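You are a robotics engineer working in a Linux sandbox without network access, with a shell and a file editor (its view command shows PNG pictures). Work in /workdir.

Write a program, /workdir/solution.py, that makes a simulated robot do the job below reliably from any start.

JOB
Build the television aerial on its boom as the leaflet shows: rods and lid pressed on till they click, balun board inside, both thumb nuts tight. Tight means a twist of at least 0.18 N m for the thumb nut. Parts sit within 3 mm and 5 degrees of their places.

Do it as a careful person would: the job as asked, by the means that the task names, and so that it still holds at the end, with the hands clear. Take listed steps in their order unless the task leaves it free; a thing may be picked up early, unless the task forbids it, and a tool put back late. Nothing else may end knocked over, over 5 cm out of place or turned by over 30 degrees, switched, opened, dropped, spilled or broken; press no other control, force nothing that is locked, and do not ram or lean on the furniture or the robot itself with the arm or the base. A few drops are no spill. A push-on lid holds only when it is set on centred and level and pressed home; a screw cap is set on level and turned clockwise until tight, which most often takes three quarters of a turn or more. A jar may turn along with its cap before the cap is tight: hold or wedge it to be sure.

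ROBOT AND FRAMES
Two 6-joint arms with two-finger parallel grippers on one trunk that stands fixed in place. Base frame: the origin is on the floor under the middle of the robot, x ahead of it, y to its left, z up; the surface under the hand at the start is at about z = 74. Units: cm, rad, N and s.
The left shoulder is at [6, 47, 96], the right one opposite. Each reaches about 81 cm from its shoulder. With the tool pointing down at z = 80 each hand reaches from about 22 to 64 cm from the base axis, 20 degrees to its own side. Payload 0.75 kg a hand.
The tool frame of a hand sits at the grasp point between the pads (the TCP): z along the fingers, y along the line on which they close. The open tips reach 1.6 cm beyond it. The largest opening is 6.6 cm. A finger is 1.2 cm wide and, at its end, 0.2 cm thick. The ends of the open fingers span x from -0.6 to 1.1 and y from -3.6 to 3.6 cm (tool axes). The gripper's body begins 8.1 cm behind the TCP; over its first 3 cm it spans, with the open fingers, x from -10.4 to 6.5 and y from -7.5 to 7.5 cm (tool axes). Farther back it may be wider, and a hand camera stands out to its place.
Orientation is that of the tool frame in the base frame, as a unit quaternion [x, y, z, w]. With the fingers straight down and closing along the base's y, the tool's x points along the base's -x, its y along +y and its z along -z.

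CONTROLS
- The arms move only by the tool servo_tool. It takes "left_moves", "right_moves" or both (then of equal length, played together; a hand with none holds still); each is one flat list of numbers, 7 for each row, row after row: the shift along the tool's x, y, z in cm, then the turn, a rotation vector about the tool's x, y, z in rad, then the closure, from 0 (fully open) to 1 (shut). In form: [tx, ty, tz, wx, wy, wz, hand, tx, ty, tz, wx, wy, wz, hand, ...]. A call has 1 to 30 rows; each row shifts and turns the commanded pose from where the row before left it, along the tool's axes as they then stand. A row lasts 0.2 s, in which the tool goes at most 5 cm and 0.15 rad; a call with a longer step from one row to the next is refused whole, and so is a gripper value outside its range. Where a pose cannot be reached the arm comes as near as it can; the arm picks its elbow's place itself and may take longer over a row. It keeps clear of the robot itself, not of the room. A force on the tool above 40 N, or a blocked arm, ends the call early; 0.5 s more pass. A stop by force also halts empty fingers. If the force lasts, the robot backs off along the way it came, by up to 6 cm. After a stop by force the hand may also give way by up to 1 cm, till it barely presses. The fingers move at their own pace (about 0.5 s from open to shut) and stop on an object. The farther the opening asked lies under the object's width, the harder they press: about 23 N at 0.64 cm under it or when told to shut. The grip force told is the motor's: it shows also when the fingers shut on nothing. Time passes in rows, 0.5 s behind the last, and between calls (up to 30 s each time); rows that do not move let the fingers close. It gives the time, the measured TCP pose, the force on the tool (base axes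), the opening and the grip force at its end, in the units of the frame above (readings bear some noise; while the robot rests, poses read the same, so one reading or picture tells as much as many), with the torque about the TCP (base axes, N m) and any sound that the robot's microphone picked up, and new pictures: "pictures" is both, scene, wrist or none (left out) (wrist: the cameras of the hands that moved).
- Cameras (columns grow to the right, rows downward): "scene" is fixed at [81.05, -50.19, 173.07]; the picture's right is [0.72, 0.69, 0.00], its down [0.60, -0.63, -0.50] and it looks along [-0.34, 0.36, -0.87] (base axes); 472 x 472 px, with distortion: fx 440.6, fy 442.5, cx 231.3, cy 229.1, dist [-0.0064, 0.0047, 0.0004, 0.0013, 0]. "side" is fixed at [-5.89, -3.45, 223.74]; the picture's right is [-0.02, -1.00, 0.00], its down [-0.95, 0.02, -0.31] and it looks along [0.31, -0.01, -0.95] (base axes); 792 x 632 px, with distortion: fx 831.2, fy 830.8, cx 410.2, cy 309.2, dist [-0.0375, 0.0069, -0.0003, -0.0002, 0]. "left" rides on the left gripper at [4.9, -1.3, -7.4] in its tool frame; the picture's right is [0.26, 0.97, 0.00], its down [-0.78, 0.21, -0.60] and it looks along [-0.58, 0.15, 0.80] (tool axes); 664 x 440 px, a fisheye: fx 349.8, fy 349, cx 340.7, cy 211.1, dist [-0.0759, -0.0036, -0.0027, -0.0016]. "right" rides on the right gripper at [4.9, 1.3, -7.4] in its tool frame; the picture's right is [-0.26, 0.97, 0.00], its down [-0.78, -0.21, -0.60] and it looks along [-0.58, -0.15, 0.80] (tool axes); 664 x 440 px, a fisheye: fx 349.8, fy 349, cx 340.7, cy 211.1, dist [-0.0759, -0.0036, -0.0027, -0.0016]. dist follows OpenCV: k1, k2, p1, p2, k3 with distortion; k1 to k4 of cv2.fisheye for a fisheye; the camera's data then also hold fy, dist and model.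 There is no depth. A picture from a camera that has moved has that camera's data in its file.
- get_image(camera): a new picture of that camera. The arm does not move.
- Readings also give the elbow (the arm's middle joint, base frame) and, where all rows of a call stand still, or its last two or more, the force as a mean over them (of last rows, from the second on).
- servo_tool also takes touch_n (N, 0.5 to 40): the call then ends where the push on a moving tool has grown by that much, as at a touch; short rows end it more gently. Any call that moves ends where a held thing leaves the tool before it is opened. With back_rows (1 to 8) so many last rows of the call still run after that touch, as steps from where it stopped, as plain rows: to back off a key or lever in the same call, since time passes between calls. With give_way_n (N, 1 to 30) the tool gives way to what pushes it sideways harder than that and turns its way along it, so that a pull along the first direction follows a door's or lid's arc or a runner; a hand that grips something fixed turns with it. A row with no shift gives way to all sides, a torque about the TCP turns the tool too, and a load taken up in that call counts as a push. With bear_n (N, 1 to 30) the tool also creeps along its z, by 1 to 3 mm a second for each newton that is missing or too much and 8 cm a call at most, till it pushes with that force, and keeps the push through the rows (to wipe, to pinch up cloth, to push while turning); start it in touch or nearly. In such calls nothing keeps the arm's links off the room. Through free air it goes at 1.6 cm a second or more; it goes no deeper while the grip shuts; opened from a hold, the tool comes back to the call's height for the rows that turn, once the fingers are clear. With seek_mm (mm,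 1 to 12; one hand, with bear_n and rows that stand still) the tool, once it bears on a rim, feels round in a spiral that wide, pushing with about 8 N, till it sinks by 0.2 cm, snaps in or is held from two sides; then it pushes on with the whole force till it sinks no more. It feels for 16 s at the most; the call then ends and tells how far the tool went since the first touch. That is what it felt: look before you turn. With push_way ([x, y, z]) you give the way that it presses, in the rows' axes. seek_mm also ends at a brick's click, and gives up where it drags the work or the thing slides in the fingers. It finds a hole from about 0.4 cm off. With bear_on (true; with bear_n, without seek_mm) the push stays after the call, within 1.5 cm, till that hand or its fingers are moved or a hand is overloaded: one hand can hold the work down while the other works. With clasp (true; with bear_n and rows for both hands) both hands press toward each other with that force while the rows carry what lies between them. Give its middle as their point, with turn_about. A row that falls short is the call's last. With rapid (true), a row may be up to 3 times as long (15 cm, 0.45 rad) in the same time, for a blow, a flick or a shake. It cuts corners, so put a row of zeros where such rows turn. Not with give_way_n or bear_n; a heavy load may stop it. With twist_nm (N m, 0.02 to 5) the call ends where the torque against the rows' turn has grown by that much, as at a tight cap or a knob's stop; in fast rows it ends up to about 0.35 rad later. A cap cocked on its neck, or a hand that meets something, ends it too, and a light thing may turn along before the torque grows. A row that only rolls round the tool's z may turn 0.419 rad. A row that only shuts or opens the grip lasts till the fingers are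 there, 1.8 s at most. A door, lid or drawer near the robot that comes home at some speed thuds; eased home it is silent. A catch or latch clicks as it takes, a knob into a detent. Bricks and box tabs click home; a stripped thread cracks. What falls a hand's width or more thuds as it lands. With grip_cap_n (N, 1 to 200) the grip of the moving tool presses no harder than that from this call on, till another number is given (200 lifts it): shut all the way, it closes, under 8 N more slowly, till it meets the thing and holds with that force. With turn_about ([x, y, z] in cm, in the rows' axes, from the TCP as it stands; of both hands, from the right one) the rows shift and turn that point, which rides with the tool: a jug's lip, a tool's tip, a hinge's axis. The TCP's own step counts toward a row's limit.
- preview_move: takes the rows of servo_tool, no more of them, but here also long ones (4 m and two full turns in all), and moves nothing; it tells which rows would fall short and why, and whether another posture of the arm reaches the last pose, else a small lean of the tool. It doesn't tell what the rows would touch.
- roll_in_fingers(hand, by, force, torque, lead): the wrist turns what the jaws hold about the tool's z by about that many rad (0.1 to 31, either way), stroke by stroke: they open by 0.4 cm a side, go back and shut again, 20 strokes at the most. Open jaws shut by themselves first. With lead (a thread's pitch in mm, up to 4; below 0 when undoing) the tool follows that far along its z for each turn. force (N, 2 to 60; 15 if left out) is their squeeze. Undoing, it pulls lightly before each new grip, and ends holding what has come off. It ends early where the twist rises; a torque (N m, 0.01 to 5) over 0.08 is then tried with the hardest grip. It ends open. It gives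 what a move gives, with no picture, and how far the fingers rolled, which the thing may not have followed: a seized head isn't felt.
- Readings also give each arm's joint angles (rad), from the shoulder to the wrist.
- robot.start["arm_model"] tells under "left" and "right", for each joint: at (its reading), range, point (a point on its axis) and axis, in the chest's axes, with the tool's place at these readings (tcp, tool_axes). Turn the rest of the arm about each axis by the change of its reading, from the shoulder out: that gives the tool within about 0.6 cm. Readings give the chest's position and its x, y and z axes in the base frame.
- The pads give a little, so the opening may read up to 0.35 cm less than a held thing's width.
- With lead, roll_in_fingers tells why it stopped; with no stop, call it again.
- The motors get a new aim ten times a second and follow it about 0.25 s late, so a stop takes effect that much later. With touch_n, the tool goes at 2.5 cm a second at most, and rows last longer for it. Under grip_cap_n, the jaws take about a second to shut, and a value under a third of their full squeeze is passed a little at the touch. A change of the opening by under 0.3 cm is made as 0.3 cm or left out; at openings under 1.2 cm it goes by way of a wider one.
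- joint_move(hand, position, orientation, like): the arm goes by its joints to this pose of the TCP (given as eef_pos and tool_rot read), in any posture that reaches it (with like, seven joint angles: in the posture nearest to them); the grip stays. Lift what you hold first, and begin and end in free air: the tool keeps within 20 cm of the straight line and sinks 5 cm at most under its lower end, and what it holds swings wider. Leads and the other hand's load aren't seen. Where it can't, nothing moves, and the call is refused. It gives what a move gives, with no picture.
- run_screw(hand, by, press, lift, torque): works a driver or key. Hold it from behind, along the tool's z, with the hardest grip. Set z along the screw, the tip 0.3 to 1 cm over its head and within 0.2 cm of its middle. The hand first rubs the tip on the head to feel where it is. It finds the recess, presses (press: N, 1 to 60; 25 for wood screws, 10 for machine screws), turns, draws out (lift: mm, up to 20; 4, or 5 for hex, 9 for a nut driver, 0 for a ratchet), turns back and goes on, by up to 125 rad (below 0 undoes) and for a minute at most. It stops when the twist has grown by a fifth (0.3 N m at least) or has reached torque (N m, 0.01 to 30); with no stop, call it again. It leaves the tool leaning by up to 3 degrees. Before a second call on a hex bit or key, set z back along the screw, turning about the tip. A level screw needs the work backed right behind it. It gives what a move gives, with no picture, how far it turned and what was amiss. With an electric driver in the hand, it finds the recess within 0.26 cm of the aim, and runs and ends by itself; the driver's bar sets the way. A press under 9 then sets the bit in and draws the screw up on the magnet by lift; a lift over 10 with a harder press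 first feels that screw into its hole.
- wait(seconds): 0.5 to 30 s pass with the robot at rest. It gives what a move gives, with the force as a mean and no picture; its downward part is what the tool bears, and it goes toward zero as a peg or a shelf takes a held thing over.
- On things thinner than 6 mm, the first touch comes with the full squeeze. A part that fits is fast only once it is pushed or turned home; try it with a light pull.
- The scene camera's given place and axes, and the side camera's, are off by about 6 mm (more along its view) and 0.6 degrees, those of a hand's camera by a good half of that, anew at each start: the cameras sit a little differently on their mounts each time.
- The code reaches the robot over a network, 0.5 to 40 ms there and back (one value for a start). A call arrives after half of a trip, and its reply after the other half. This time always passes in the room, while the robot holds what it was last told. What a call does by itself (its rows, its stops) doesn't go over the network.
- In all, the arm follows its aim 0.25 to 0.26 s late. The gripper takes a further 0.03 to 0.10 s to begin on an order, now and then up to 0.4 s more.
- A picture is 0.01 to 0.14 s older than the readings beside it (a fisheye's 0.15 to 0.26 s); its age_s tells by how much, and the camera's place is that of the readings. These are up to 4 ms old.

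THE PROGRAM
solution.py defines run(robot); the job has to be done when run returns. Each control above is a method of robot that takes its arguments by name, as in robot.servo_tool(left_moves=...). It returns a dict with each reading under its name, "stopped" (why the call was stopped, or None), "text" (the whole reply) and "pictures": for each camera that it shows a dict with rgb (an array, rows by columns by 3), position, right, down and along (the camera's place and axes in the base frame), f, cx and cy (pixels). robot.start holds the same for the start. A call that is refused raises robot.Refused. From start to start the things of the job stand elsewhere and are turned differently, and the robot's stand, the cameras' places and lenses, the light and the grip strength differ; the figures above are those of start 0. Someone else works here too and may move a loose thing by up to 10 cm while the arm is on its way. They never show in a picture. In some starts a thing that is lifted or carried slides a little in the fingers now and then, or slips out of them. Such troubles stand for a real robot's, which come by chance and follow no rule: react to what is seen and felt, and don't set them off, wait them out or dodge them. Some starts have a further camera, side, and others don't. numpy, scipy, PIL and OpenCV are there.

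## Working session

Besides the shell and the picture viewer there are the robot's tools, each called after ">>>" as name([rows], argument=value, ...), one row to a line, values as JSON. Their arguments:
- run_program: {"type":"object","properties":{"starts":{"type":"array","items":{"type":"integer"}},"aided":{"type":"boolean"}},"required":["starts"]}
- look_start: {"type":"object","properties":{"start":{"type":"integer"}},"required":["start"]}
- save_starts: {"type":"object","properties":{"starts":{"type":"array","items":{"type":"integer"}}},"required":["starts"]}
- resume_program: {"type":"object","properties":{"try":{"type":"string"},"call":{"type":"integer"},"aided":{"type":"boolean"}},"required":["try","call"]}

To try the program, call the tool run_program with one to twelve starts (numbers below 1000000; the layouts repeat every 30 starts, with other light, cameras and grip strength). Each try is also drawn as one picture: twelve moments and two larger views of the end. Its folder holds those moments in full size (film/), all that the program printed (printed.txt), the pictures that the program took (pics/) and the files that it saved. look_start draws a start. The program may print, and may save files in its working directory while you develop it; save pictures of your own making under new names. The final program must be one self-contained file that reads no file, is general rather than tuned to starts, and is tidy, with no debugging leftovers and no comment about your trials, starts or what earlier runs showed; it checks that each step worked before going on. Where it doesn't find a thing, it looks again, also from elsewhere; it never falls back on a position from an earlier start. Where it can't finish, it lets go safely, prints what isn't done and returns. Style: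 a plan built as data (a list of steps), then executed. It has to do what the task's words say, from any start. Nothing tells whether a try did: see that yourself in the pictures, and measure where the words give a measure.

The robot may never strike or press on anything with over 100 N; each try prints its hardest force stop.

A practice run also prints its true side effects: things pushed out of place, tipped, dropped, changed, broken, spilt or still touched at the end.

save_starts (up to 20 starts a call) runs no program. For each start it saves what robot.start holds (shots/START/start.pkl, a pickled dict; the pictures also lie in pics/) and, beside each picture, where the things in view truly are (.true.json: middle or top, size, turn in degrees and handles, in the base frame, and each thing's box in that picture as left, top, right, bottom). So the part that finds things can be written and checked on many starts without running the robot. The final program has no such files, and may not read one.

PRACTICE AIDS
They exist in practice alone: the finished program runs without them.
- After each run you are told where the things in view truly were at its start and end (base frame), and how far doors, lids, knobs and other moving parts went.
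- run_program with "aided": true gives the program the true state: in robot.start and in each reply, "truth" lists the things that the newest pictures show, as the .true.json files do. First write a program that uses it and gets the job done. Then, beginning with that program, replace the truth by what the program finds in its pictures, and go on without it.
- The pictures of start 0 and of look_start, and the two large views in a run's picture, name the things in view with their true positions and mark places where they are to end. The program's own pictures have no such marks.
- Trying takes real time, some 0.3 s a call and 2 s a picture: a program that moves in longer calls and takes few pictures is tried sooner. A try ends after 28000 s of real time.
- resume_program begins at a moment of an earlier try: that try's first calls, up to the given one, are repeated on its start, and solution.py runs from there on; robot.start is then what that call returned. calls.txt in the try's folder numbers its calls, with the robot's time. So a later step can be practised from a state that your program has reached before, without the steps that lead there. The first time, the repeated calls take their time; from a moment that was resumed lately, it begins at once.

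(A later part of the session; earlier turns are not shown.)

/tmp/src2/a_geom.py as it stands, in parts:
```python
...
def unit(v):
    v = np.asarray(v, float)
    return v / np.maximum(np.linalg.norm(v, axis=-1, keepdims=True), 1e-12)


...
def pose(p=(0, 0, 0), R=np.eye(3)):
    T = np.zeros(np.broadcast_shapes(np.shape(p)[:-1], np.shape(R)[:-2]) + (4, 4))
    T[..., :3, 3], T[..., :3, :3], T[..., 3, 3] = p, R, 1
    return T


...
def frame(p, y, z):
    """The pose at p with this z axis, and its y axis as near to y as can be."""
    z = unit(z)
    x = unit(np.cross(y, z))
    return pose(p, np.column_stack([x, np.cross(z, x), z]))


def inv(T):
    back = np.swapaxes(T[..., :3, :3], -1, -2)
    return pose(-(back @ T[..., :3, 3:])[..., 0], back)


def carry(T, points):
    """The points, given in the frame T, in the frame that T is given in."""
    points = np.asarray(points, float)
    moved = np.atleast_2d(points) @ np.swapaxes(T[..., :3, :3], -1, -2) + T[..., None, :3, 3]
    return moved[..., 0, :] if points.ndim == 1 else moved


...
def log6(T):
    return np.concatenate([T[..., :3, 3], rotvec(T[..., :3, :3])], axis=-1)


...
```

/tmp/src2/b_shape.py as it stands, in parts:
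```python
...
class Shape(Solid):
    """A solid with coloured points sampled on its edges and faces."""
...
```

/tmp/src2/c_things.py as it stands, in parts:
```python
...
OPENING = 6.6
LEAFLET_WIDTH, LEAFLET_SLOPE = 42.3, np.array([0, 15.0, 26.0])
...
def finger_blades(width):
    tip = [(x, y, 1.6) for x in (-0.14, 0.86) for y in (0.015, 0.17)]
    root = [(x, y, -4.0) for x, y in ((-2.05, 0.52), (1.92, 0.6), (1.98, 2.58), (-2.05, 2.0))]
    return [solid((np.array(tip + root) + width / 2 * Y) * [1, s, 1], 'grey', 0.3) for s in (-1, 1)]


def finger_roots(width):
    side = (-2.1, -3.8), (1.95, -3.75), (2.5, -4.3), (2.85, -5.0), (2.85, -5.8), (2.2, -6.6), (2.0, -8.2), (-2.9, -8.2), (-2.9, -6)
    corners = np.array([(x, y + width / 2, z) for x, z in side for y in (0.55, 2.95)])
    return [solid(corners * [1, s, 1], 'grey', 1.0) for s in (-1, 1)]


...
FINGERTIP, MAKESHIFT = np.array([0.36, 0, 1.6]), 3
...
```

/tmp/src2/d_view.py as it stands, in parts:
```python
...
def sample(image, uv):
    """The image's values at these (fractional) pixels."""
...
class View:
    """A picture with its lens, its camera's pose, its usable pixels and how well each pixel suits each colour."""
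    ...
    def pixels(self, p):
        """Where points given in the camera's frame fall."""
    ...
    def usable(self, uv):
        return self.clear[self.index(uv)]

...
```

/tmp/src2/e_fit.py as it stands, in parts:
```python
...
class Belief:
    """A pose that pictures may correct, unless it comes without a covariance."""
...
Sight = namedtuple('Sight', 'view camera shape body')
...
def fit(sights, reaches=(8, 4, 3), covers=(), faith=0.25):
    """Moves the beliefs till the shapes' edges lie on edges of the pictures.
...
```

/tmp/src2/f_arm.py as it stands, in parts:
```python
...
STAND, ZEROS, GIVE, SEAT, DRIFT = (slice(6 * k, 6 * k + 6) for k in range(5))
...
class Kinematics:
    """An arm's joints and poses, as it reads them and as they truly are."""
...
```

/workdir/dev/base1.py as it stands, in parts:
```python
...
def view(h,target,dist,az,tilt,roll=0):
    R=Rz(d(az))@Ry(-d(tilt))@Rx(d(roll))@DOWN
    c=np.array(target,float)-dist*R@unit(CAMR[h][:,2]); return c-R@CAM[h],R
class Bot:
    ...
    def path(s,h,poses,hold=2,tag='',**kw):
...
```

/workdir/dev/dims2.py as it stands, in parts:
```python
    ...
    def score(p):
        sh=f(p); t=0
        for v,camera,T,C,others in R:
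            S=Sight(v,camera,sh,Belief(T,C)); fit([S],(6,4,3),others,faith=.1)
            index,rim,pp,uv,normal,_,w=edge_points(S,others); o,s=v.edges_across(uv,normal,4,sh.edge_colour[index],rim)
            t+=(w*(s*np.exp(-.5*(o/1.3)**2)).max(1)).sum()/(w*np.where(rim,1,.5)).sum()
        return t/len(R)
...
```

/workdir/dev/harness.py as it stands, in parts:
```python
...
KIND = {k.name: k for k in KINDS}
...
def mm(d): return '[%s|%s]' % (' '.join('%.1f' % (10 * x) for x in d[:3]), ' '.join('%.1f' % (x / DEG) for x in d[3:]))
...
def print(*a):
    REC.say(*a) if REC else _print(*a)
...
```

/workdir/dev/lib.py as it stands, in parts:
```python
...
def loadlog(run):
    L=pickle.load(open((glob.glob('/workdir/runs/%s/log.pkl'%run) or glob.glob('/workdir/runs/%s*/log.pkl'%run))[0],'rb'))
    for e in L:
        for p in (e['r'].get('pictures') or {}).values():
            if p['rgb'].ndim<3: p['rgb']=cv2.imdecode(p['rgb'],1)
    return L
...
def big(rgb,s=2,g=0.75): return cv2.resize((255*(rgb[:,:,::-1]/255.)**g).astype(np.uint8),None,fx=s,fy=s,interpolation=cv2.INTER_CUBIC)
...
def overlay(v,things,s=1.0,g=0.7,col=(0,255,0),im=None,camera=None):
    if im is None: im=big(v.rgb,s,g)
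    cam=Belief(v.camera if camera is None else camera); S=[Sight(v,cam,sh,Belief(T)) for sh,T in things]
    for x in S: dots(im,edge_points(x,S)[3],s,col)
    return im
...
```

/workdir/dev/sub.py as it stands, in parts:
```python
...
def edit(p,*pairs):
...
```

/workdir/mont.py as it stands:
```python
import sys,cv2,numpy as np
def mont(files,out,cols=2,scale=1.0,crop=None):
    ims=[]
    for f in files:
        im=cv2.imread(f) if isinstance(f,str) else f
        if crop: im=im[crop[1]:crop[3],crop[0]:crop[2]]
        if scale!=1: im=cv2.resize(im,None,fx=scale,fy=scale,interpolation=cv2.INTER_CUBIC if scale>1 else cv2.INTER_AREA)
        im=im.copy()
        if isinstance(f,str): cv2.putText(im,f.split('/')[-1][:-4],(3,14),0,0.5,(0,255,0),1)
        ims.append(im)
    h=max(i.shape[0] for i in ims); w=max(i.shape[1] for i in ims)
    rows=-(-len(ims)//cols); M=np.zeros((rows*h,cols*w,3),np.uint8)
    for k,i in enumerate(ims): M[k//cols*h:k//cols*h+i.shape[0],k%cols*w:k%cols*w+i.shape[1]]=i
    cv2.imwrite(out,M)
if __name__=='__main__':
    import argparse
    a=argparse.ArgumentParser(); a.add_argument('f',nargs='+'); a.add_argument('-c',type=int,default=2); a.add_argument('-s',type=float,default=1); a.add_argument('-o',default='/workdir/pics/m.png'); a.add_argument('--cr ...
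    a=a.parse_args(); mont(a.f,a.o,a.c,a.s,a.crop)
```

View /workdir/pics/m.png

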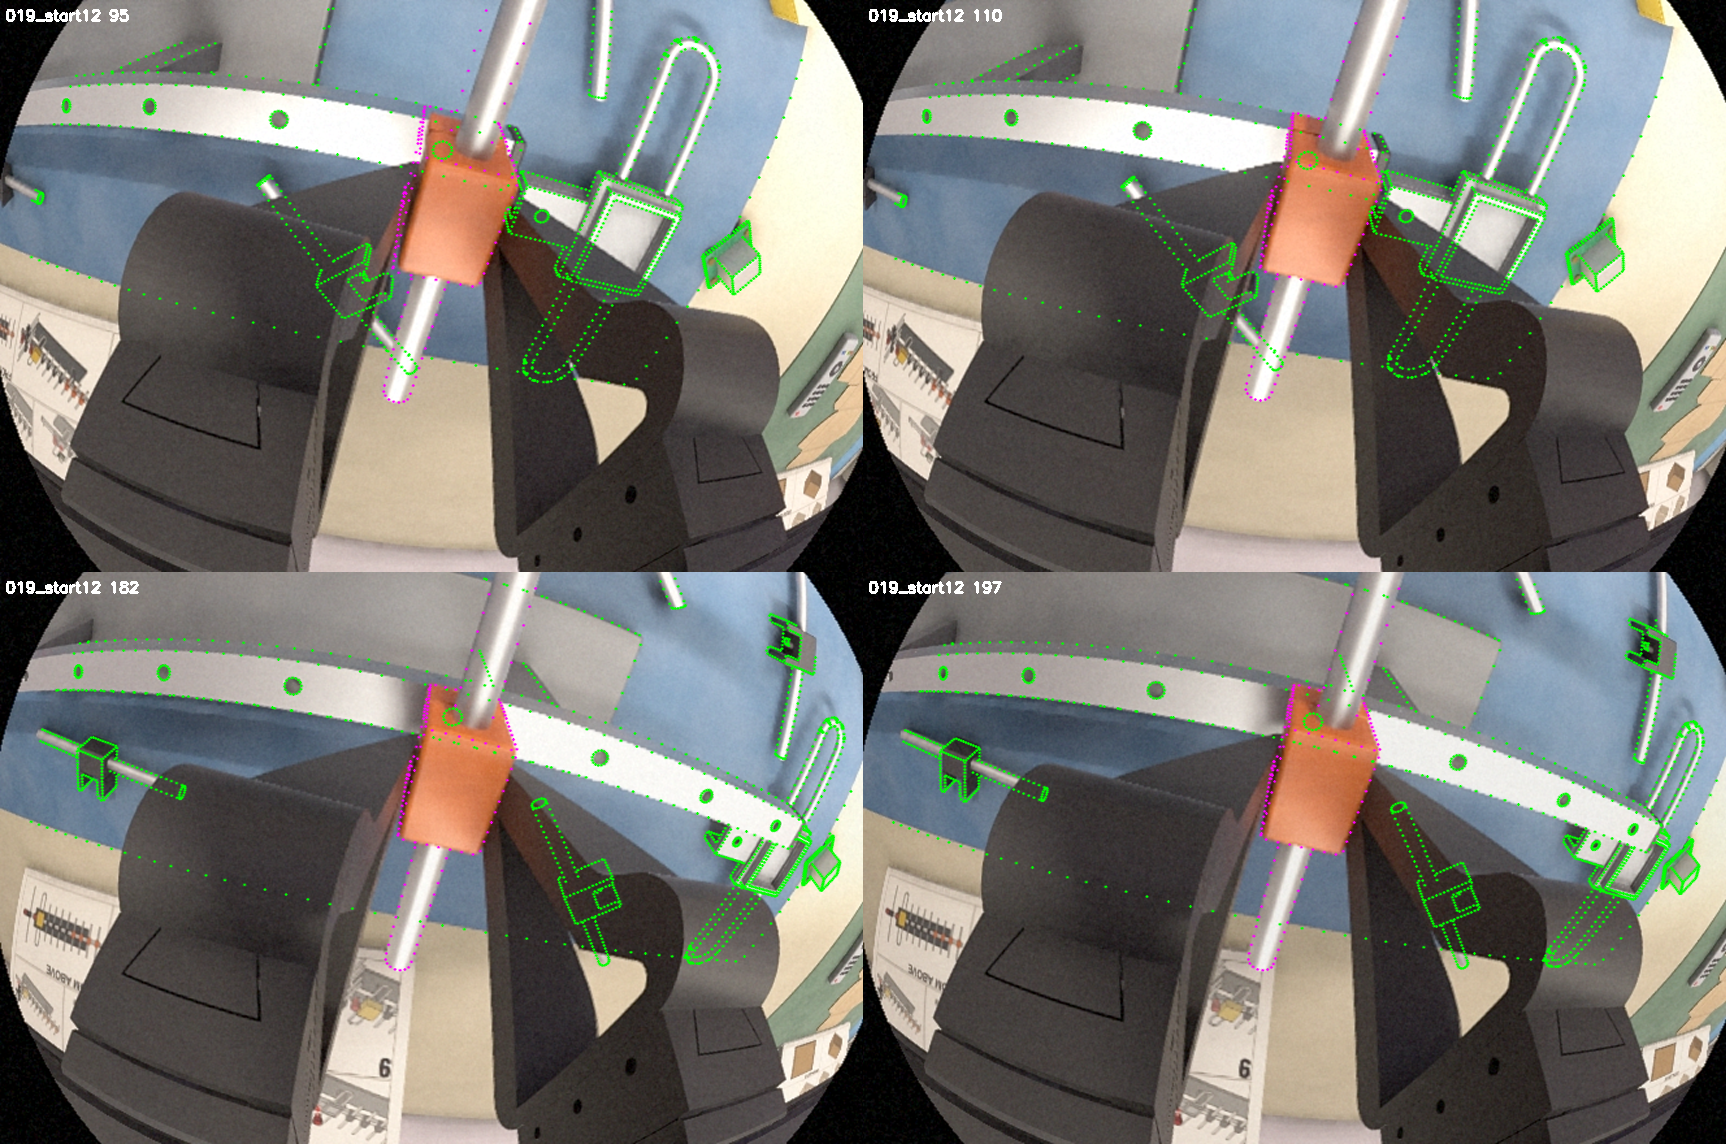

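```bash
cd /workdir; for r in 2 10 16; do echo == $r; grep -h "press [0-9]\|SOUND\|felt\|PICK.*8[0-9]\.\]" runs/019_start$r/trace.txt | cut -c1-100 | sed 's/-0.0/0/g' | head -36; done
```

```text
== 2
78 203 PICK short rod left at [35. -4.] lean 9 9 w 1.8 to [46. 14. 82.]
101 235 felt [1.2 0.7 8.8|0.3 -0.3 -0.1] [ 5.  -4.2 -1. ]
103 238 press 6 [-0.5 0.2 0.4|-0.2 0.1 0.1] [-1.09, 1.22, 4.21]
104 240 SOUND heard snap
104 240 press 14 [0.0 0.8 -0.9|-0.1 -0.1 0.0] [-0.6, 0.25, 17.51]
121 272 PICK short rod left at [35. 13.] lean 0 0 w 1.8 to [46. 18. 82.]
140 309 felt [1.5 0.4 7.2|0.1 -0.1 -0.2] [ 4.4 -2.9 -1.5]
142 312 press 6 [0.1 -0.3 1.3|-0.2 0.1 0] [0.16, -0.5, 4.41]
143 313 SOUND heard snap
143 313 press 14 [0.5 0.1 -0.3|-0.2 0.1 0.0] [-2.16, 1.52, 16.63]
179 379 PICK short rod left at [35. 12.] lean 0 0 w 1.8 to [46. 23. 82.]
193 404 press 6 [2.3 0.9 6.6|0.3 -0.3 -0.2] [-0.85, -0.54, 10.95]
194 405 press 14 [2.3 0.9 6.6|0.3 -0.3 -0.2] [-0.54, -0.24, 16.15]
195 407 press 20 [2.3 1.0 6.6|0.4 -0.3 -0.2] [-0.58, -0.16, 22.4]
196 408 press 27 [2.3 1.0 6.6|0.4 -0.3 -0.2] [-0.49, 01, 27.37]
197 409 press 34 [2.3 1.1 6.5|0.4 -0.3 -0.2] [-0.4, -0.13, 31.94]
206 424 PICK short rod left at [57. 26.] lean 0 0 w 1.8 to [46. 28. 82.]
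223 452 press 6 [-0.3 0.5 0.9|0 -0.1 0.0] [-2.41, 1.32, 10.52]
224 453 SOUND heard snap
224 453 press 14 [-0.1 0.9 -0.1|0.1 -0.1 0.0] [-0.92, 0.96, 16.94]
257 514 PICK short rod left at [33. 14.] lean 9 9 w 1.8 to [46. 23. 82.]
278 547 press 6 [1.9 0.7 7.9|0.2 -0.5 -0.3] [-0.84, 0.16, 11.58]
279 548 press 14 [1.8 0.6 7.3|0.1 -0.5 -0.2] [02, 0.45, 17.9]
280 549 press 20 [1.7 0.5 7.3|0.1 -0.4 -0.2] [-0.78, 0.86, 22.85]
281 551 press 27 [1.7 0.5 7.2|0.1 -0.4 -0.2] [-1.38, 0.67, 28.88]
282 552 press 34 [2.0 1.0 6.7|0.2 -0.5 -0.2] [-1.04, 0.92, 32.72]
289 563 PICK short rod left at [34. 10.] lean 19 19 w 1.8 to [46. 23. 82.]
309 588 press 6 [0.3 1.2 0.1|0.1 0 -0.2] [-3.49, 2.04, 14.93]
310 589 SOUND heard snap
310 589 press 14 [-0.2 0.9 -0.6|0.2 0.1 -0.2] [-2.84, 1.84, 20.01]
314 594 PICK long rod right at [ 55. -39.] lean 9 9 w 1.8 to [46. -5. 82.]
334 621 press 6 [0.5 0.4 0.5|0.2 0.1 0.3] [-1.49, -1.53, 10.89]
335 622 SOUND heard snap
335 622 press 14 [1.3 0.6 -0.5|0.1 0.0 0.2] [-4.21, -3.92, 18.26]
356 658 PICK long rod left at [33. 11.] lean 0 0 w 1.8 to [46.  9. 82.]
372 687 felt [3.0 0.3 7.1|0.3 -0.3 -0.2] [ 6.  -5.5 -0.3]
== 10
60 168 PICK short rod left at [36.  3.] lean 0 0 w 1.8 to [47. 13. 82.]
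81 200 press 6 [0.4 0.0 0.6|0.2 -0.2 -0.1] [-1.89, 1.24, 9.98]
82 202 SOUND heard snap
82 202 press 14 [0.3 0.3 0|0.3 -0.1 -0.1] [0.11, -0.69, 18.38]
114 259 PICK short rod left at [36.  2.] lean 0 0 w 1.8 to [47. 17. 82.]
134 291 press 6 [-0.1 -0.2 1.1|-0.1 0.1 0] [0.31, -0.59, 5.85]
135 292 SOUND heard snap
135 292 press 14 [0.1 -0.1 -0.6|-0.2 0.1 0] [-1.21, 0.12, 16.78]
170 347 PICK short rod left at [41. 30.] lean 0 0 w 1.8 to [47. 27. 82.]
191 373 press 6 [0.5 0.2 1.2|0.1 0.0 -0.1] [-0.95, 0.03, 8.84]
192 374 SOUND heard snap
192 374 press 14 [-0.3 0.1 -0.4|-0.1 0.1 0] [-1.61, 02, 16.82]
224 432 PICK short rod left at [35. 25.] lean 0 0 w 1.8 to [47. 22. 82.]
241 459 press 6 [-0.3 -0.3 0.7|0.2 0.0 -0.2] [0.59, -1.14, 7.66]
242 460 SOUND heard snap
242 460 press 14 [0.2 0.3 -0.4|0.3 0.0 -0.2] [-0.22, -0.31, 16.75]
246 465 PICK long rod left at [61. 21.] lean 0 0 w 1.8 to [47.  8. 82.]
268 498 press 6 [0.1 0.3 0.3|0.1 -0.1 -0.3] [-0.36, 0.21, 12.61]
269 499 SOUND heard snap
269 499 press 14 [-0.1 0.9 -0.7|0.2 -0.2 -0.3] [0.32, -0.59, 16.76]
288 533 PICK long rod right at [35. -5.] lean 19 19 w 1.8 to [47. -6. 82.]
308 563 press 6 [0.8 1.2 1.1|0.2 0 0.2] [1.37, 2.25, 10.38]
309 564 SOUND heard snap
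309 564 press 14 [0.7 1.2 0.6|0.1 -0.1 0.2] [-0.99, -1.22, 17.14]
339 620 PICK long rod right at [ 37. -40.] lean 30 30 w 1.8 to [47. -1. 82.]
356 649 press 6 [1.3 -0.3 1.5|-0.1 -0.5 0] [-2.27, -4.14, 5.18]
357 650 SOUND heard snap
357 650 press 14 [0.8 0.2 0.3|0.1 -0.4 0.3] [-1.89, -0.85, 17.05]
390 706 PICK long rod left at [34.  6.] lean 9 9 w 1.8 to [47.  4. 82.]
413 746 press 6 [0.6 0.8 0.6|0.1 0.0 -0.5] [0.13, -0.22, 10.24]
414 747 SOUND heard snap
414 747 press 14 [0.4 0.6 -0.9|0.1 0.1 -0.4] [0.84, -2.16, 17.38]
434 780 PICK dipole right at [ 34. -13.] lean 0 0 w 2.6 to [ 47. -12.  82.]
456 817 press 2 [-0.4 0.4 -0.5|-0.1 0 0.0] [0.97, 0.8, 6.22]
507 910 PICK thumb nut right at [34. -2.] lean 0 0 w 2.56 to [ 47. -16.  84.]
533 947 felt [0.3 -0.9 5.8|-0.1 0 -0.1] [ 4.9  2.  -2.1]
== 16
92 306 PICK short rod left at [37.  4.] lean 9 9 w 1.8 to [44. 32. 82.]
108 334 press 6 [-0.3 0.1 1.4|0.1 -0.1 0] [1.54, -0.56, 10.75]
109 335 SOUND heard snap
109 335 press 14 [0.0 0 0.3|0.2 -0.2 0.1] [2.97, -1.38, 17.34]
138 398 PICK short rod left at [32. 18.] lean 0 0 w 1.8 to [44. 27. 82.]
151 418 press 6 [0 0.7 0.4|0.3 0.1 0.1] [0.01, 0.11, 13.33]
152 419 SOUND heard snap
152 419 press 14 [-0.4 0.6 -0.3|0.2 0.0 0.1] [-1.14, 0.96, 19.64]
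190 498 PICK short rod left at [35.  8.] lean 0 0 w 1.8 to [44. 18. 82.]
206 526 press 6 [-0.3 -0.3 0.7|-0.1 0.0 -0.1] [1.62, -1.13, 7.15]
207 528 SOUND heard snap
207 528 press 14 [0.3 0.2 0|0.4 -0.1 -0.1] [-0.53, 0.37, 17.59]
252 630 PICK short rod left at [30. 15.] lean 0 0 w 1.8 to [44. 22. 82.]
270 654 press 6 [0.2 0.8 2.6|0.4 0 -0.1] [-0.57, 0.41, 12.76]
271 656 SOUND heard snap
271 656 press 14 [-0.1 0.7 1.6|0.4 0.0 -0.1] [0.87, -0.17, 18.22]
275 660 PICK long rod right at [ 52. -35.] lean 10 9 w 1.8 to [44. -1. 82.]
298 692 press 6 [1.1 0.3 0.6|-0.1 0 0.0] [-3.0, -2.13, 10.69]
299 694 SOUND heard snap
299 694 press 14 [1.2 0.1 -0.3|0.1 -0.1 0.3] [-1.94, -1.06, 17.18]
319 729 PICK long rod left at [30.  3.] lean 0 0 w 1.8 to [44. 13. 82.]
339 757 press 6 [-0.3 -0.8 2.4|0.0 0 0.1] [-3.37, 2.75, 8.97]
340 759 SOUND heard snap
340 759 press 14 [-0.3 -0.3 1.4|0.2 0.0 0.1] [1.65, -1.82, 16.7]
378 825 PICK long rod right at [30. -6.] lean 30 30 w 1.8 to [44.  4. 82.]
395 849 press 6 [0.2 1.3 0.7|0.2 -0.1 0.1] [0.48, 1.71, 10.45]
396 851 SOUND heard snap
396 851 press 14 [1.0 1.2 -0.2|0.2 -0.4 0.0] [-1.25, -1.22, 16.07]
```

```bash
cd /workdir; export OMP_NUM_THREADS=1; cat > dev/fg.py <<'EOF'
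# fg.py RUN:call,... : finger + hold overlay, zoomed
__name__='x'; exec(open('/workdir/dev/lib.py').read())
O=dict(a.split('=') for a in sys.argv[1:] if '=' in a); ims=[]; s=float(O.get('s',3)); crop=list(map(int,O.get('crop','230,60,480,260').split(',')))
for a in sys.argv[1:]:
    if ':' not in a: continue
    run,calls=a.split(':'); L=loadlog(run)
    for i in map(int,calls.split(',')):
        e=L[i]; N={}
        for n in e['notes']: N.update(n)
        side=N['view']; v=View(e['r']['pictures'][side]); im=big(v.rgb,s,.5); w=e['r'][side+'_width']; K=Kinematics(L[0]['r'],side)
        th=[(Shape(finger_blades(w)),np.eye(4))]+([(KIND[N['hold'][0]].shape,N['hold'][1])] if 'hold' in N else [])
        overlay(v,th,s,im=im,camera=N['seat']); print(run,i,side,'seat',mm(log6(inv(K.mount)@N['seat'])),'hold' in N and carry(inv(N['hold'][1]),FINGERTIP))
        ims.append(im[int(crop[1]*s):int(crop[3]*s),int(crop[0]*s):int(crop[2]*s)])
mont(ims,'/workdir/pics/m.png',int(O.get('c',2)))
EOF
grep " hold" runs/019_start10/trace.txt | head -3; grep " hold" runs/019_start2/trace.txt | head -4; python3 dev/fg.py 019_start12:182,154 019_start16:145,261
```

```text
43 135   hold [-0.7 0.0 0.4|-0.1 1.8 0.0] sup 0.91 fill 0.95 n 191 w 2.51
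55 162   hold [-0.5 0.0 0.9|-0.1 0.5 0.1] sup 0.93 fill 0.89 n 99 w 2.51
72 191   hold [-0.8 0.1 0.3|-0.2 -0.5 0.3] sup 0.91 fill 0.96 n 133 w 1.67
51 140   hold [0.7 0.1 -0.3|0.1 0.4 -0.4] sup 0.81 fill 0.82 n 197 w 2.51
63 172   hold [-3.8 0.2 0.8|0.5 -0.3 -1.1] sup 0.84 fill 0.72 n 156 w 2.54
73 198   hold [0.2 -0.0 0.1|0.6 1.4 0.3] sup 0.92 fill 0.90 n 106 w 2.51
88 220   hold [-0.6 0.1 0.2|-0.0 -0.4 -0.0] sup 0.89 fill 0.94 n 134 w 1.7
019_start12 182 left seat [1.3 0.4 1.2|-0.1 -0.4 0.7] [ 0.21 -0.04  1.95]
019_start12 154 left seat [1.4 0.4 1.2|-0.1 -0.4 0.7] [ 0.21 -0.07  1.83]
019_start16 145 left seat [-1.0 -5.0 4.6|-0.2 0.0 0.1] [ 0.01 -0.12  1.64]
019_start16 261 left seat [-1.0 -5.1 4.6|-0.2 0.0 0.1] [0.01 0.05 1.72]
```

View /workdir/pics/m.png

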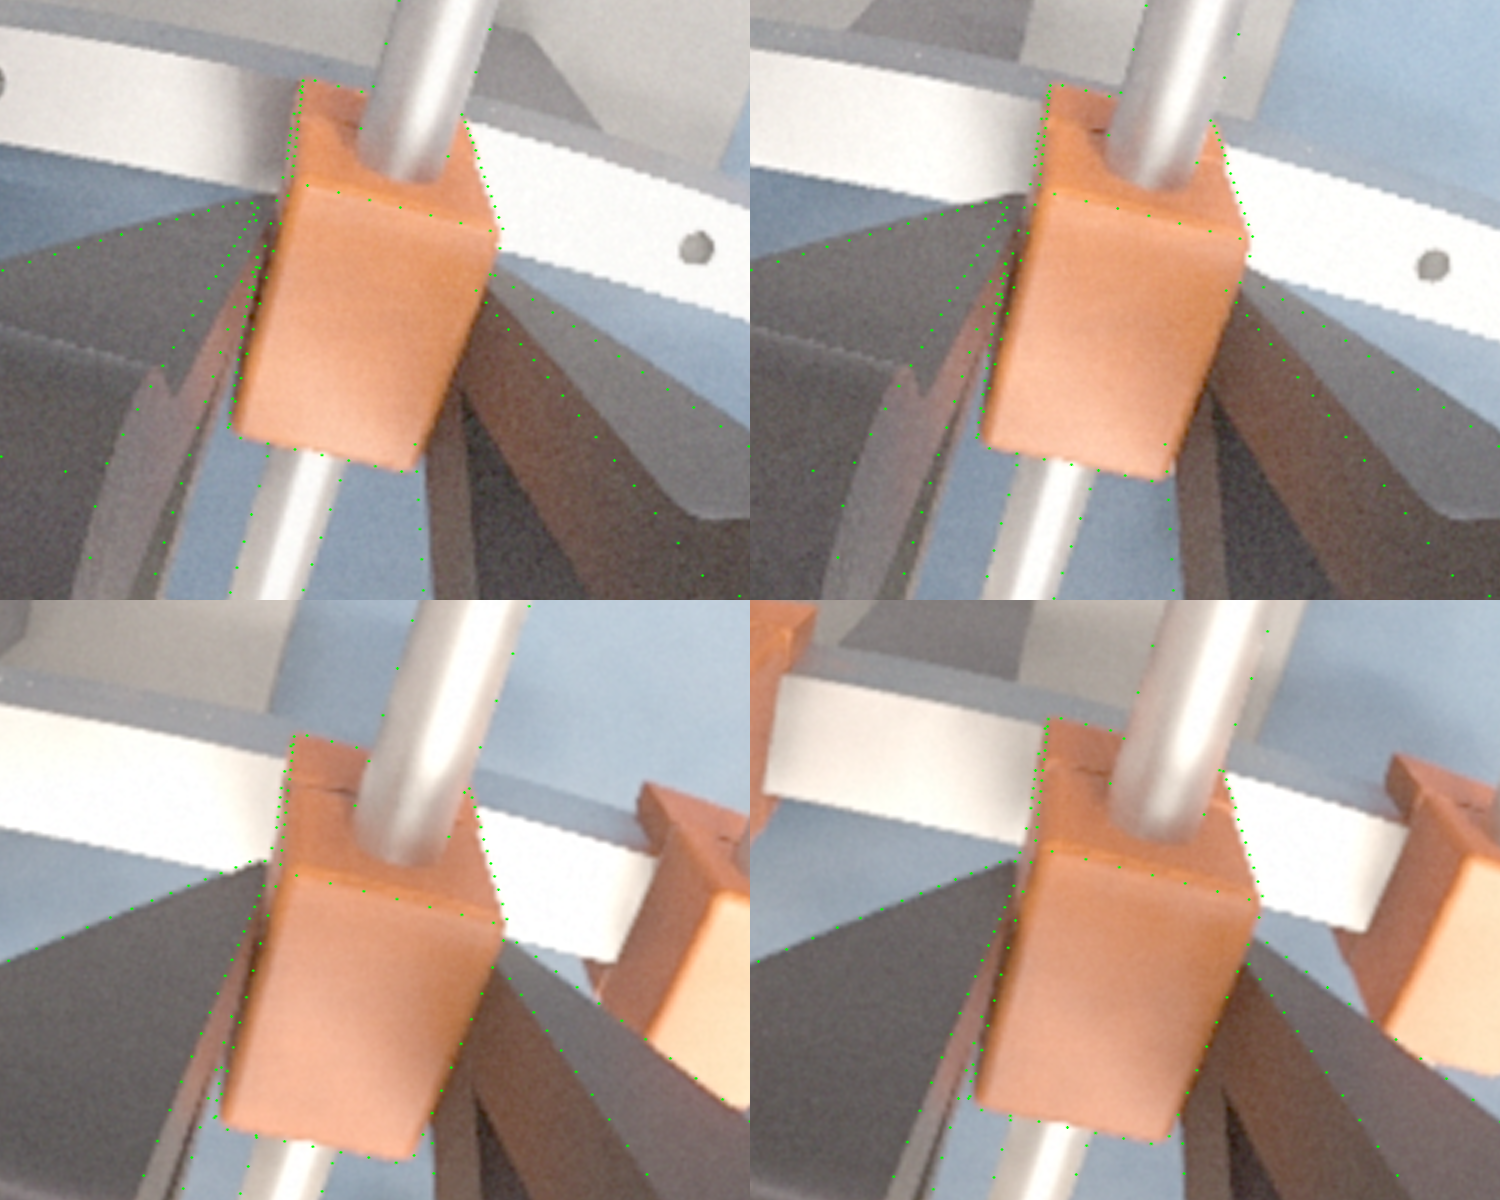

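```bash
cd /workdir; export OMP_NUM_THREADS=1; cat > /tmp/s1.py <<'EOF'
__name__='x'; exec(open('/workdir/dev/lib.py').read())
def sviews(L,side):
    V=[]
    for e in L[1:40]:
        p=(e['r'].get('pictures') or {}).get(side)
        if p and e['args'].get('pictures') and len(V)<6: v=View(p); v.opening=e['r'][side+'_width']; V.append(v)
    return V
def seatof(L,side):
    return next(n['seat'] for e in L for n in e['notes'] if n.get('view')==side)
if 's1' in sys.argv[0]:
  ims=[]
  for run,side in (('019_start12','left'),('019_start16','left')):
    L=loadlog(run); V=sviews(L,side); print([v.opening for v in V]); v=V[0]; st=np.array([v.rgb for v in V]); 
    for a in (np.sort(st,0)[-2],):
        im=big(a,2.4,.6); overlay(v,[(Shape(finger_blades(6.6)),np.eye(4))],2.4,im=im,camera=seatof(L,side)); ims.append(im[200:])
  mont(ims,'/workdir/pics/m.png',1)
EOF
python3 /tmp/s1.py
```

```text
[6.6, 6.6, 6.6, 6.6, 6.6, 6.6]
[6.59, 6.59, 6.59, 6.59, 6.59, 6.59]
```

View /workdir/pics/m.png

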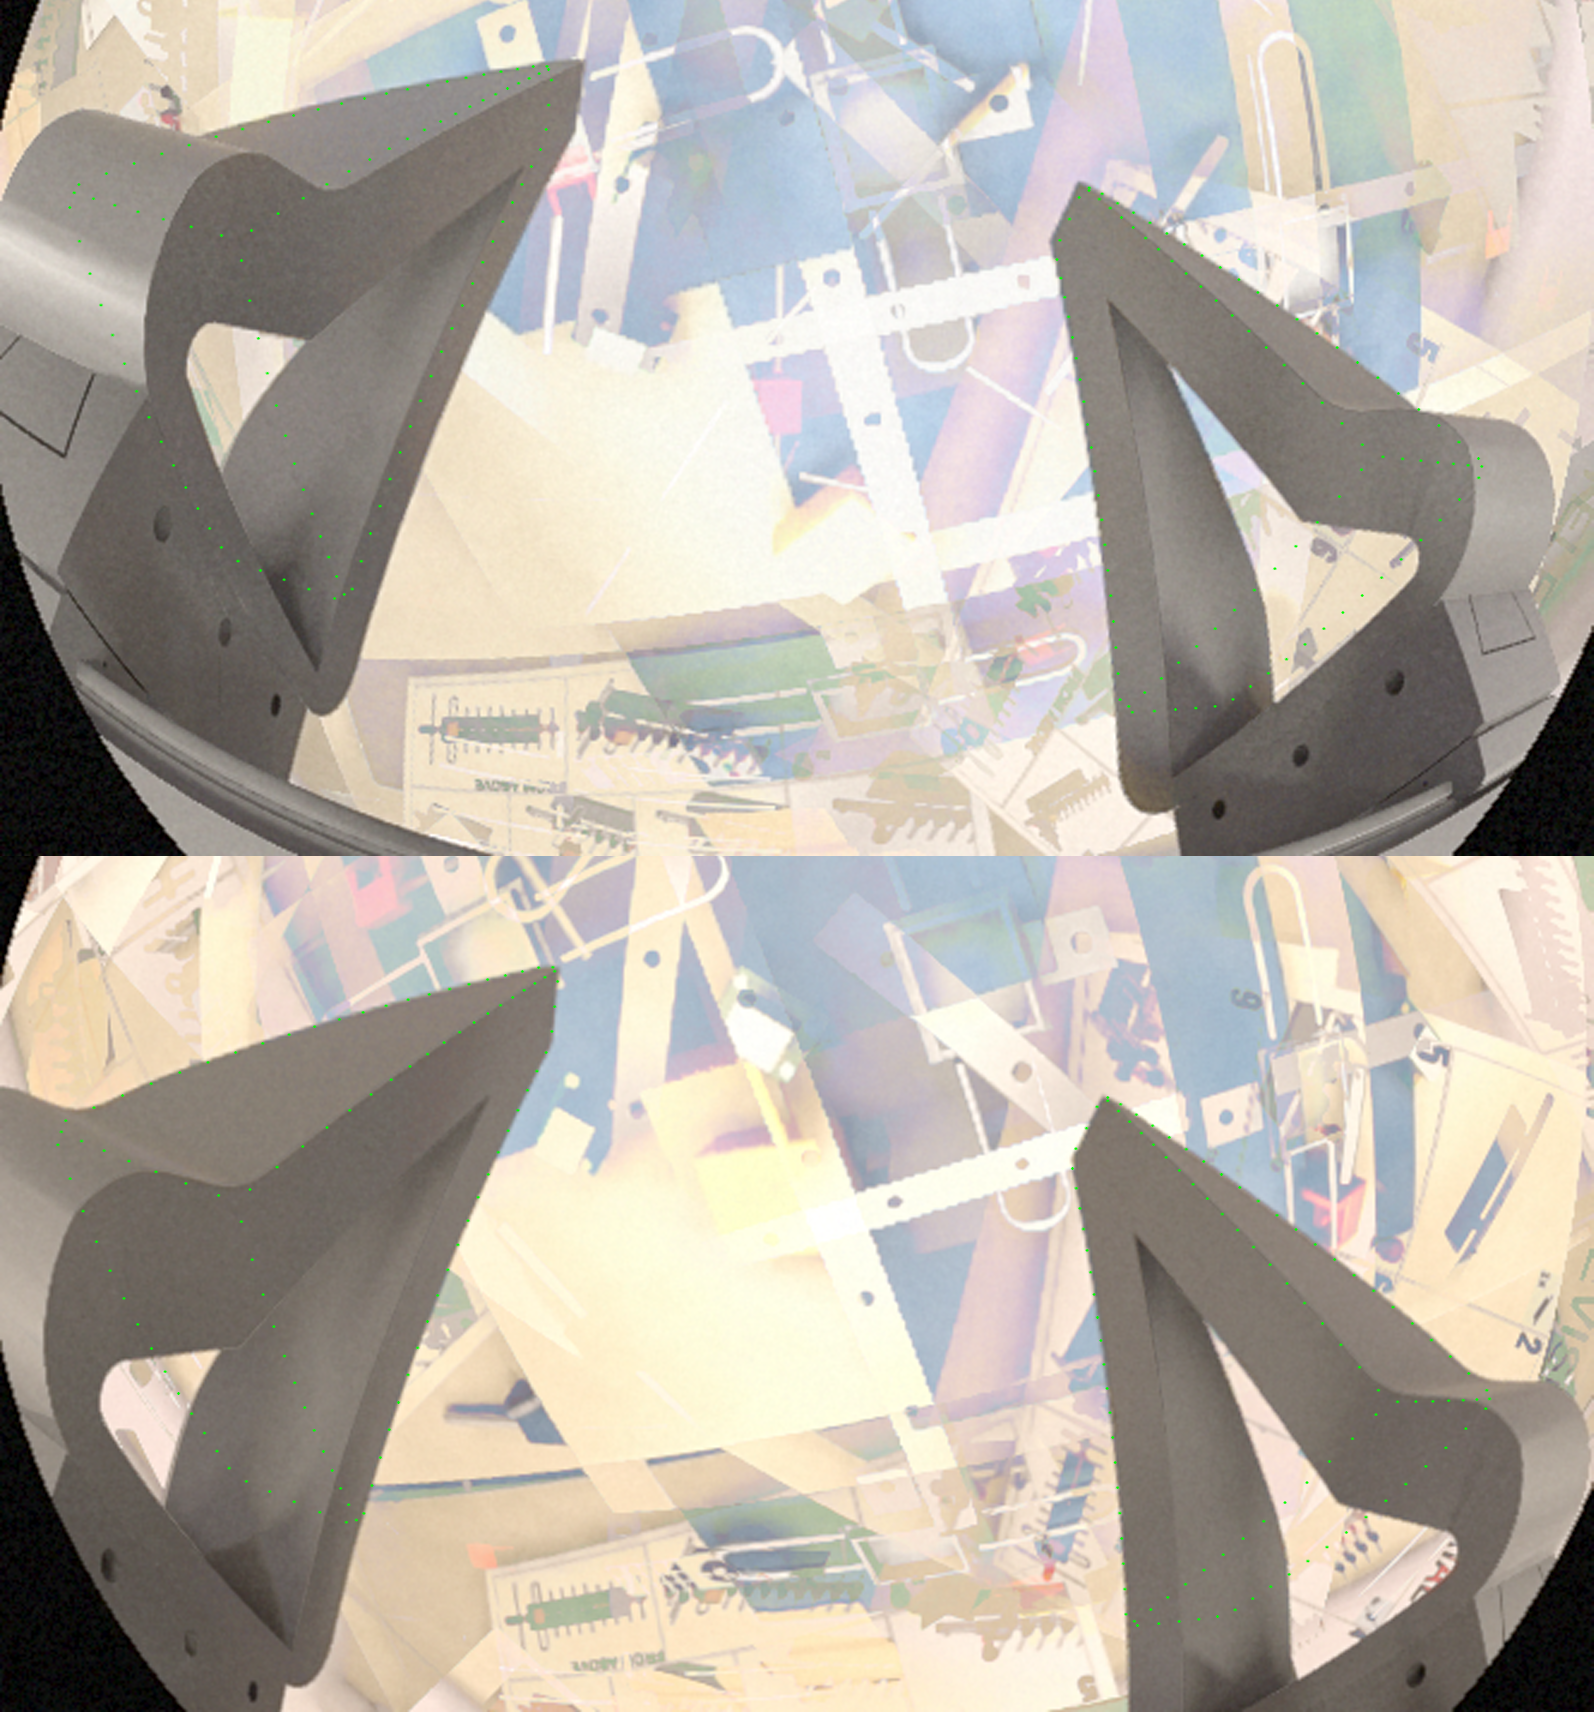

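```bash
cd /workdir; export OMP_NUM_THREADS=1; cat > /tmp/e.py <<'EOF'
import sys; sys.path.append('/workdir/dev'); from sub import edit
edit('d', ("    def discount(self, board):", '''    def contrast(self, tone, T, outline, within, step):
        """How much higher the tone is a step (pixels) inside an outline than outside it; T lies in the camera's frame."""
        uv = self.pixels(carry(T, outline))
        inward = step * unit(self.pixels(carry(T, within)) - uv)
        return (np.clip(sample(tone, uv + inward) - sample(tone, uv - inward), -0.3, 1) * self.usable(uv)).mean(-1)

    def discount(self, board):'''))
edit('h', ("    tone = cv2.GaussianBlur(np.log(view.rgb[:, :, 2].astype(np.float32) + 10), (0, 0), 0.8)","    tone = cv2.GaussianBlur(np.log(view.rgb[:, :, 2].astype(np.float32) + 10), (0, 0), 0.8) / 0.15"),
 (("        uv = view.pixels(carry(inv(view.camera) @ poses, outline))","        return trials[score.argmax()]"), "        score = view.contrast(tone, inv(view.camera) @ poses, outline, 0.98 * outline + 0.01 * LEAFLET_SLOPE, 1.5)\n"),
 ("def covers(view, things):", '''def find_camera_seat(views, mount, doubt):
    """A hand camera's pose in the tool's frame, from the open fingers, which stay dark in all of its views."""
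    rgb = np.sort([view.rgb for view in views], axis=0)[-2]
    tone = -cv2.GaussianBlur(np.log(rgb.mean(2, dtype=np.float32) + 10), (0, 0), 1.5) / 0.6
    blades, roots = Shape(finger_blades(OPENING)), Shape(finger_roots(OPENING))
    index, rim = blades.outline(mount[:3, 3])
    index = index[rim & (blades.edge[index, 2] > -2.5)]
    outline, within = blades.edge[index], blades.edge[index] - 0.05 * (blades.side1 + blades.side2)[index]
    camera, tool = Belief(mount, doubt), Belief(np.eye(4))
    for step in (0.08, 0.02):
        seats = camera.T @ pose(step * np.array(list(itertools.product(range(-10, 11), repeat=3))) * [1, 1, 1.8])
        camera.T = seats[views[0].contrast(tone, inv(seats), outline, within, 3).argmax()]
    fit([Sight(v, camera, blades, tool) for v in views], (5, 4, 3), [Sight(v, camera, roots, tool) for v in views])
    return camera


def covers(view, things):'''))
edit('i', ("contrast / 0.07","contrast / 0.45"), (("        camera, tool = Belief(arm.mount, arm.doubt[SEAT, SEAT])","        arm.error[SEAT], arm.doubt"), "        camera = find_camera_seat(views, arm.mount, arm.doubt[SEAT, SEAT])\n"))
EOF
python3 /tmp/e.py; cat > /tmp/s2.py <<'EOF'
import sys; sys.argv[0]='x'; exec(open('/tmp/s1.py').read())
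for run in sorted(os.listdir('/workdir/runs')):
    if run<'010' or not os.path.exists('/workdir/runs/%s/log.pkl'%run): continue
    L=loadlog(run)
    for side in ('left','right'):
        V=sviews(L,side)
        if len(V)<5 or L[0]['r']['t']>1: continue
        K=Kinematics(L[0]['r'],side); t=time.time(); c=find_camera_seat(V,K.mount,K.doubt[SEAT,SEAT])
        try: old=mm(log6(inv(c.T)@seatof(L,side)))
        except StopIteration: old=None
        print(run,side,mm(log6(inv(K.mount)@c.T)),'old-new',old,'%.1fs'%(time.time()-t))
EOF
python3 /tmp/s2.py
```

```text
011_start11 left [0.1 0.1 0.5|-0.1 -0.3 0.0] old-new [0.1 -0.4 -0.1|-0.2 -0.1 -0.0] 0.4s
011_start11 right [0.6 0.2 8.2|0.2 0.0 0.1] old-new [0.2 -0.4 -0.1|-0.2 -0.1 0.0] 0.3s
013_start1 left [-0.4 -0.5 3.4|0.1 0.1 0.1] old-new [-0.1 -0.4 -0.0|-0.2 0.1 -0.0] 0.4s
013_start1 right [1.5 -0.4 4.5|-0.1 0.1 -0.3] old-new [0.2 -0.3 -0.1|-0.2 -0.1 0.0] 0.4s
013_start11 left [0.0 0.0 0.5|-0.1 -0.2 0.0] old-new [0.1 -0.4 -0.0|-0.2 -0.1 -0.0] 0.3s
013_start11 right [0.6 0.3 8.1|0.2 0.0 0.1] old-new [0.3 -0.4 -0.0|-0.2 -0.1 0.0] 0.3s
016_start0 left [-1.3 -3.9 2.5|0.2 -0.2 0.1] old-new [0.2 -0.4 -0.0|-0.2 -0.1 -0.0] 0.5s
016_start0 right [1.8 -0.9 -2.0|-0.1 0.3 -0.1] old-new [0.1 -0.6 -0.1|-0.3 0.1 0.0] 0.4s
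016_start4 left [2.6 1.3 1.0|-0.0 0.0 0.1] old-new [-0.0 -0.4 -0.1|-0.2 -0.0 -0.0] 0.4s
016_start4 right [-0.7 3.9 4.7|0.0 0.2 0.4] old-new [0.0 -0.3 -0.0|-0.1 0.1 0.0] 0.4s
019_start10 left [2.6 1.3 -6.9|0.2 -0.0 0.3] old-new [0.2 -0.4 -0.0|-0.2 -0.1 -0.0] 0.4s
019_start10 right [-3.8 -0.6 1.5|0.2 0.0 0.1] old-new [-0.0 -0.3 -0.0|-0.2 0.0 0.0] 0.4s
019_start12 left [-0.6 3.2 -5.7|0.1 0.0 -0.0] old-new [2.6 -2.6 7.4|-0.1 -0.6 0.7] 0.4s
019_start12 right [0.7 0.6 -0.1|0.5 0.0 -0.0] old-new [0.4 -0.4 -0.0|-0.2 -0.2 -0.0] 0.3s
019_start16 left [-0.9 -4.6 4.4|0.1 -0.1 0.2] old-new [0.0 -0.4 0.0|-0.2 -0.0 -0.0] 0.4s
019_start16 right [0.8 0.5 -3.1|0.0 0.3 0.4] old-new [0.0 -0.4 -0.0|-0.2 0.0 0.0] 0.3s
019_start2 left [2.5 -1.0 -2.1|-0.1 0.1 -0.0] old-new [0.1 -0.4 0.1|-0.3 0.0 -0.0] 0.4s
019_start2 right [1.3 -3.0 4.9|0.1 0.1 0.1] old-new [0.3 -0.4 -0.0|-0.2 -0.1 0.0] 0.3s
```

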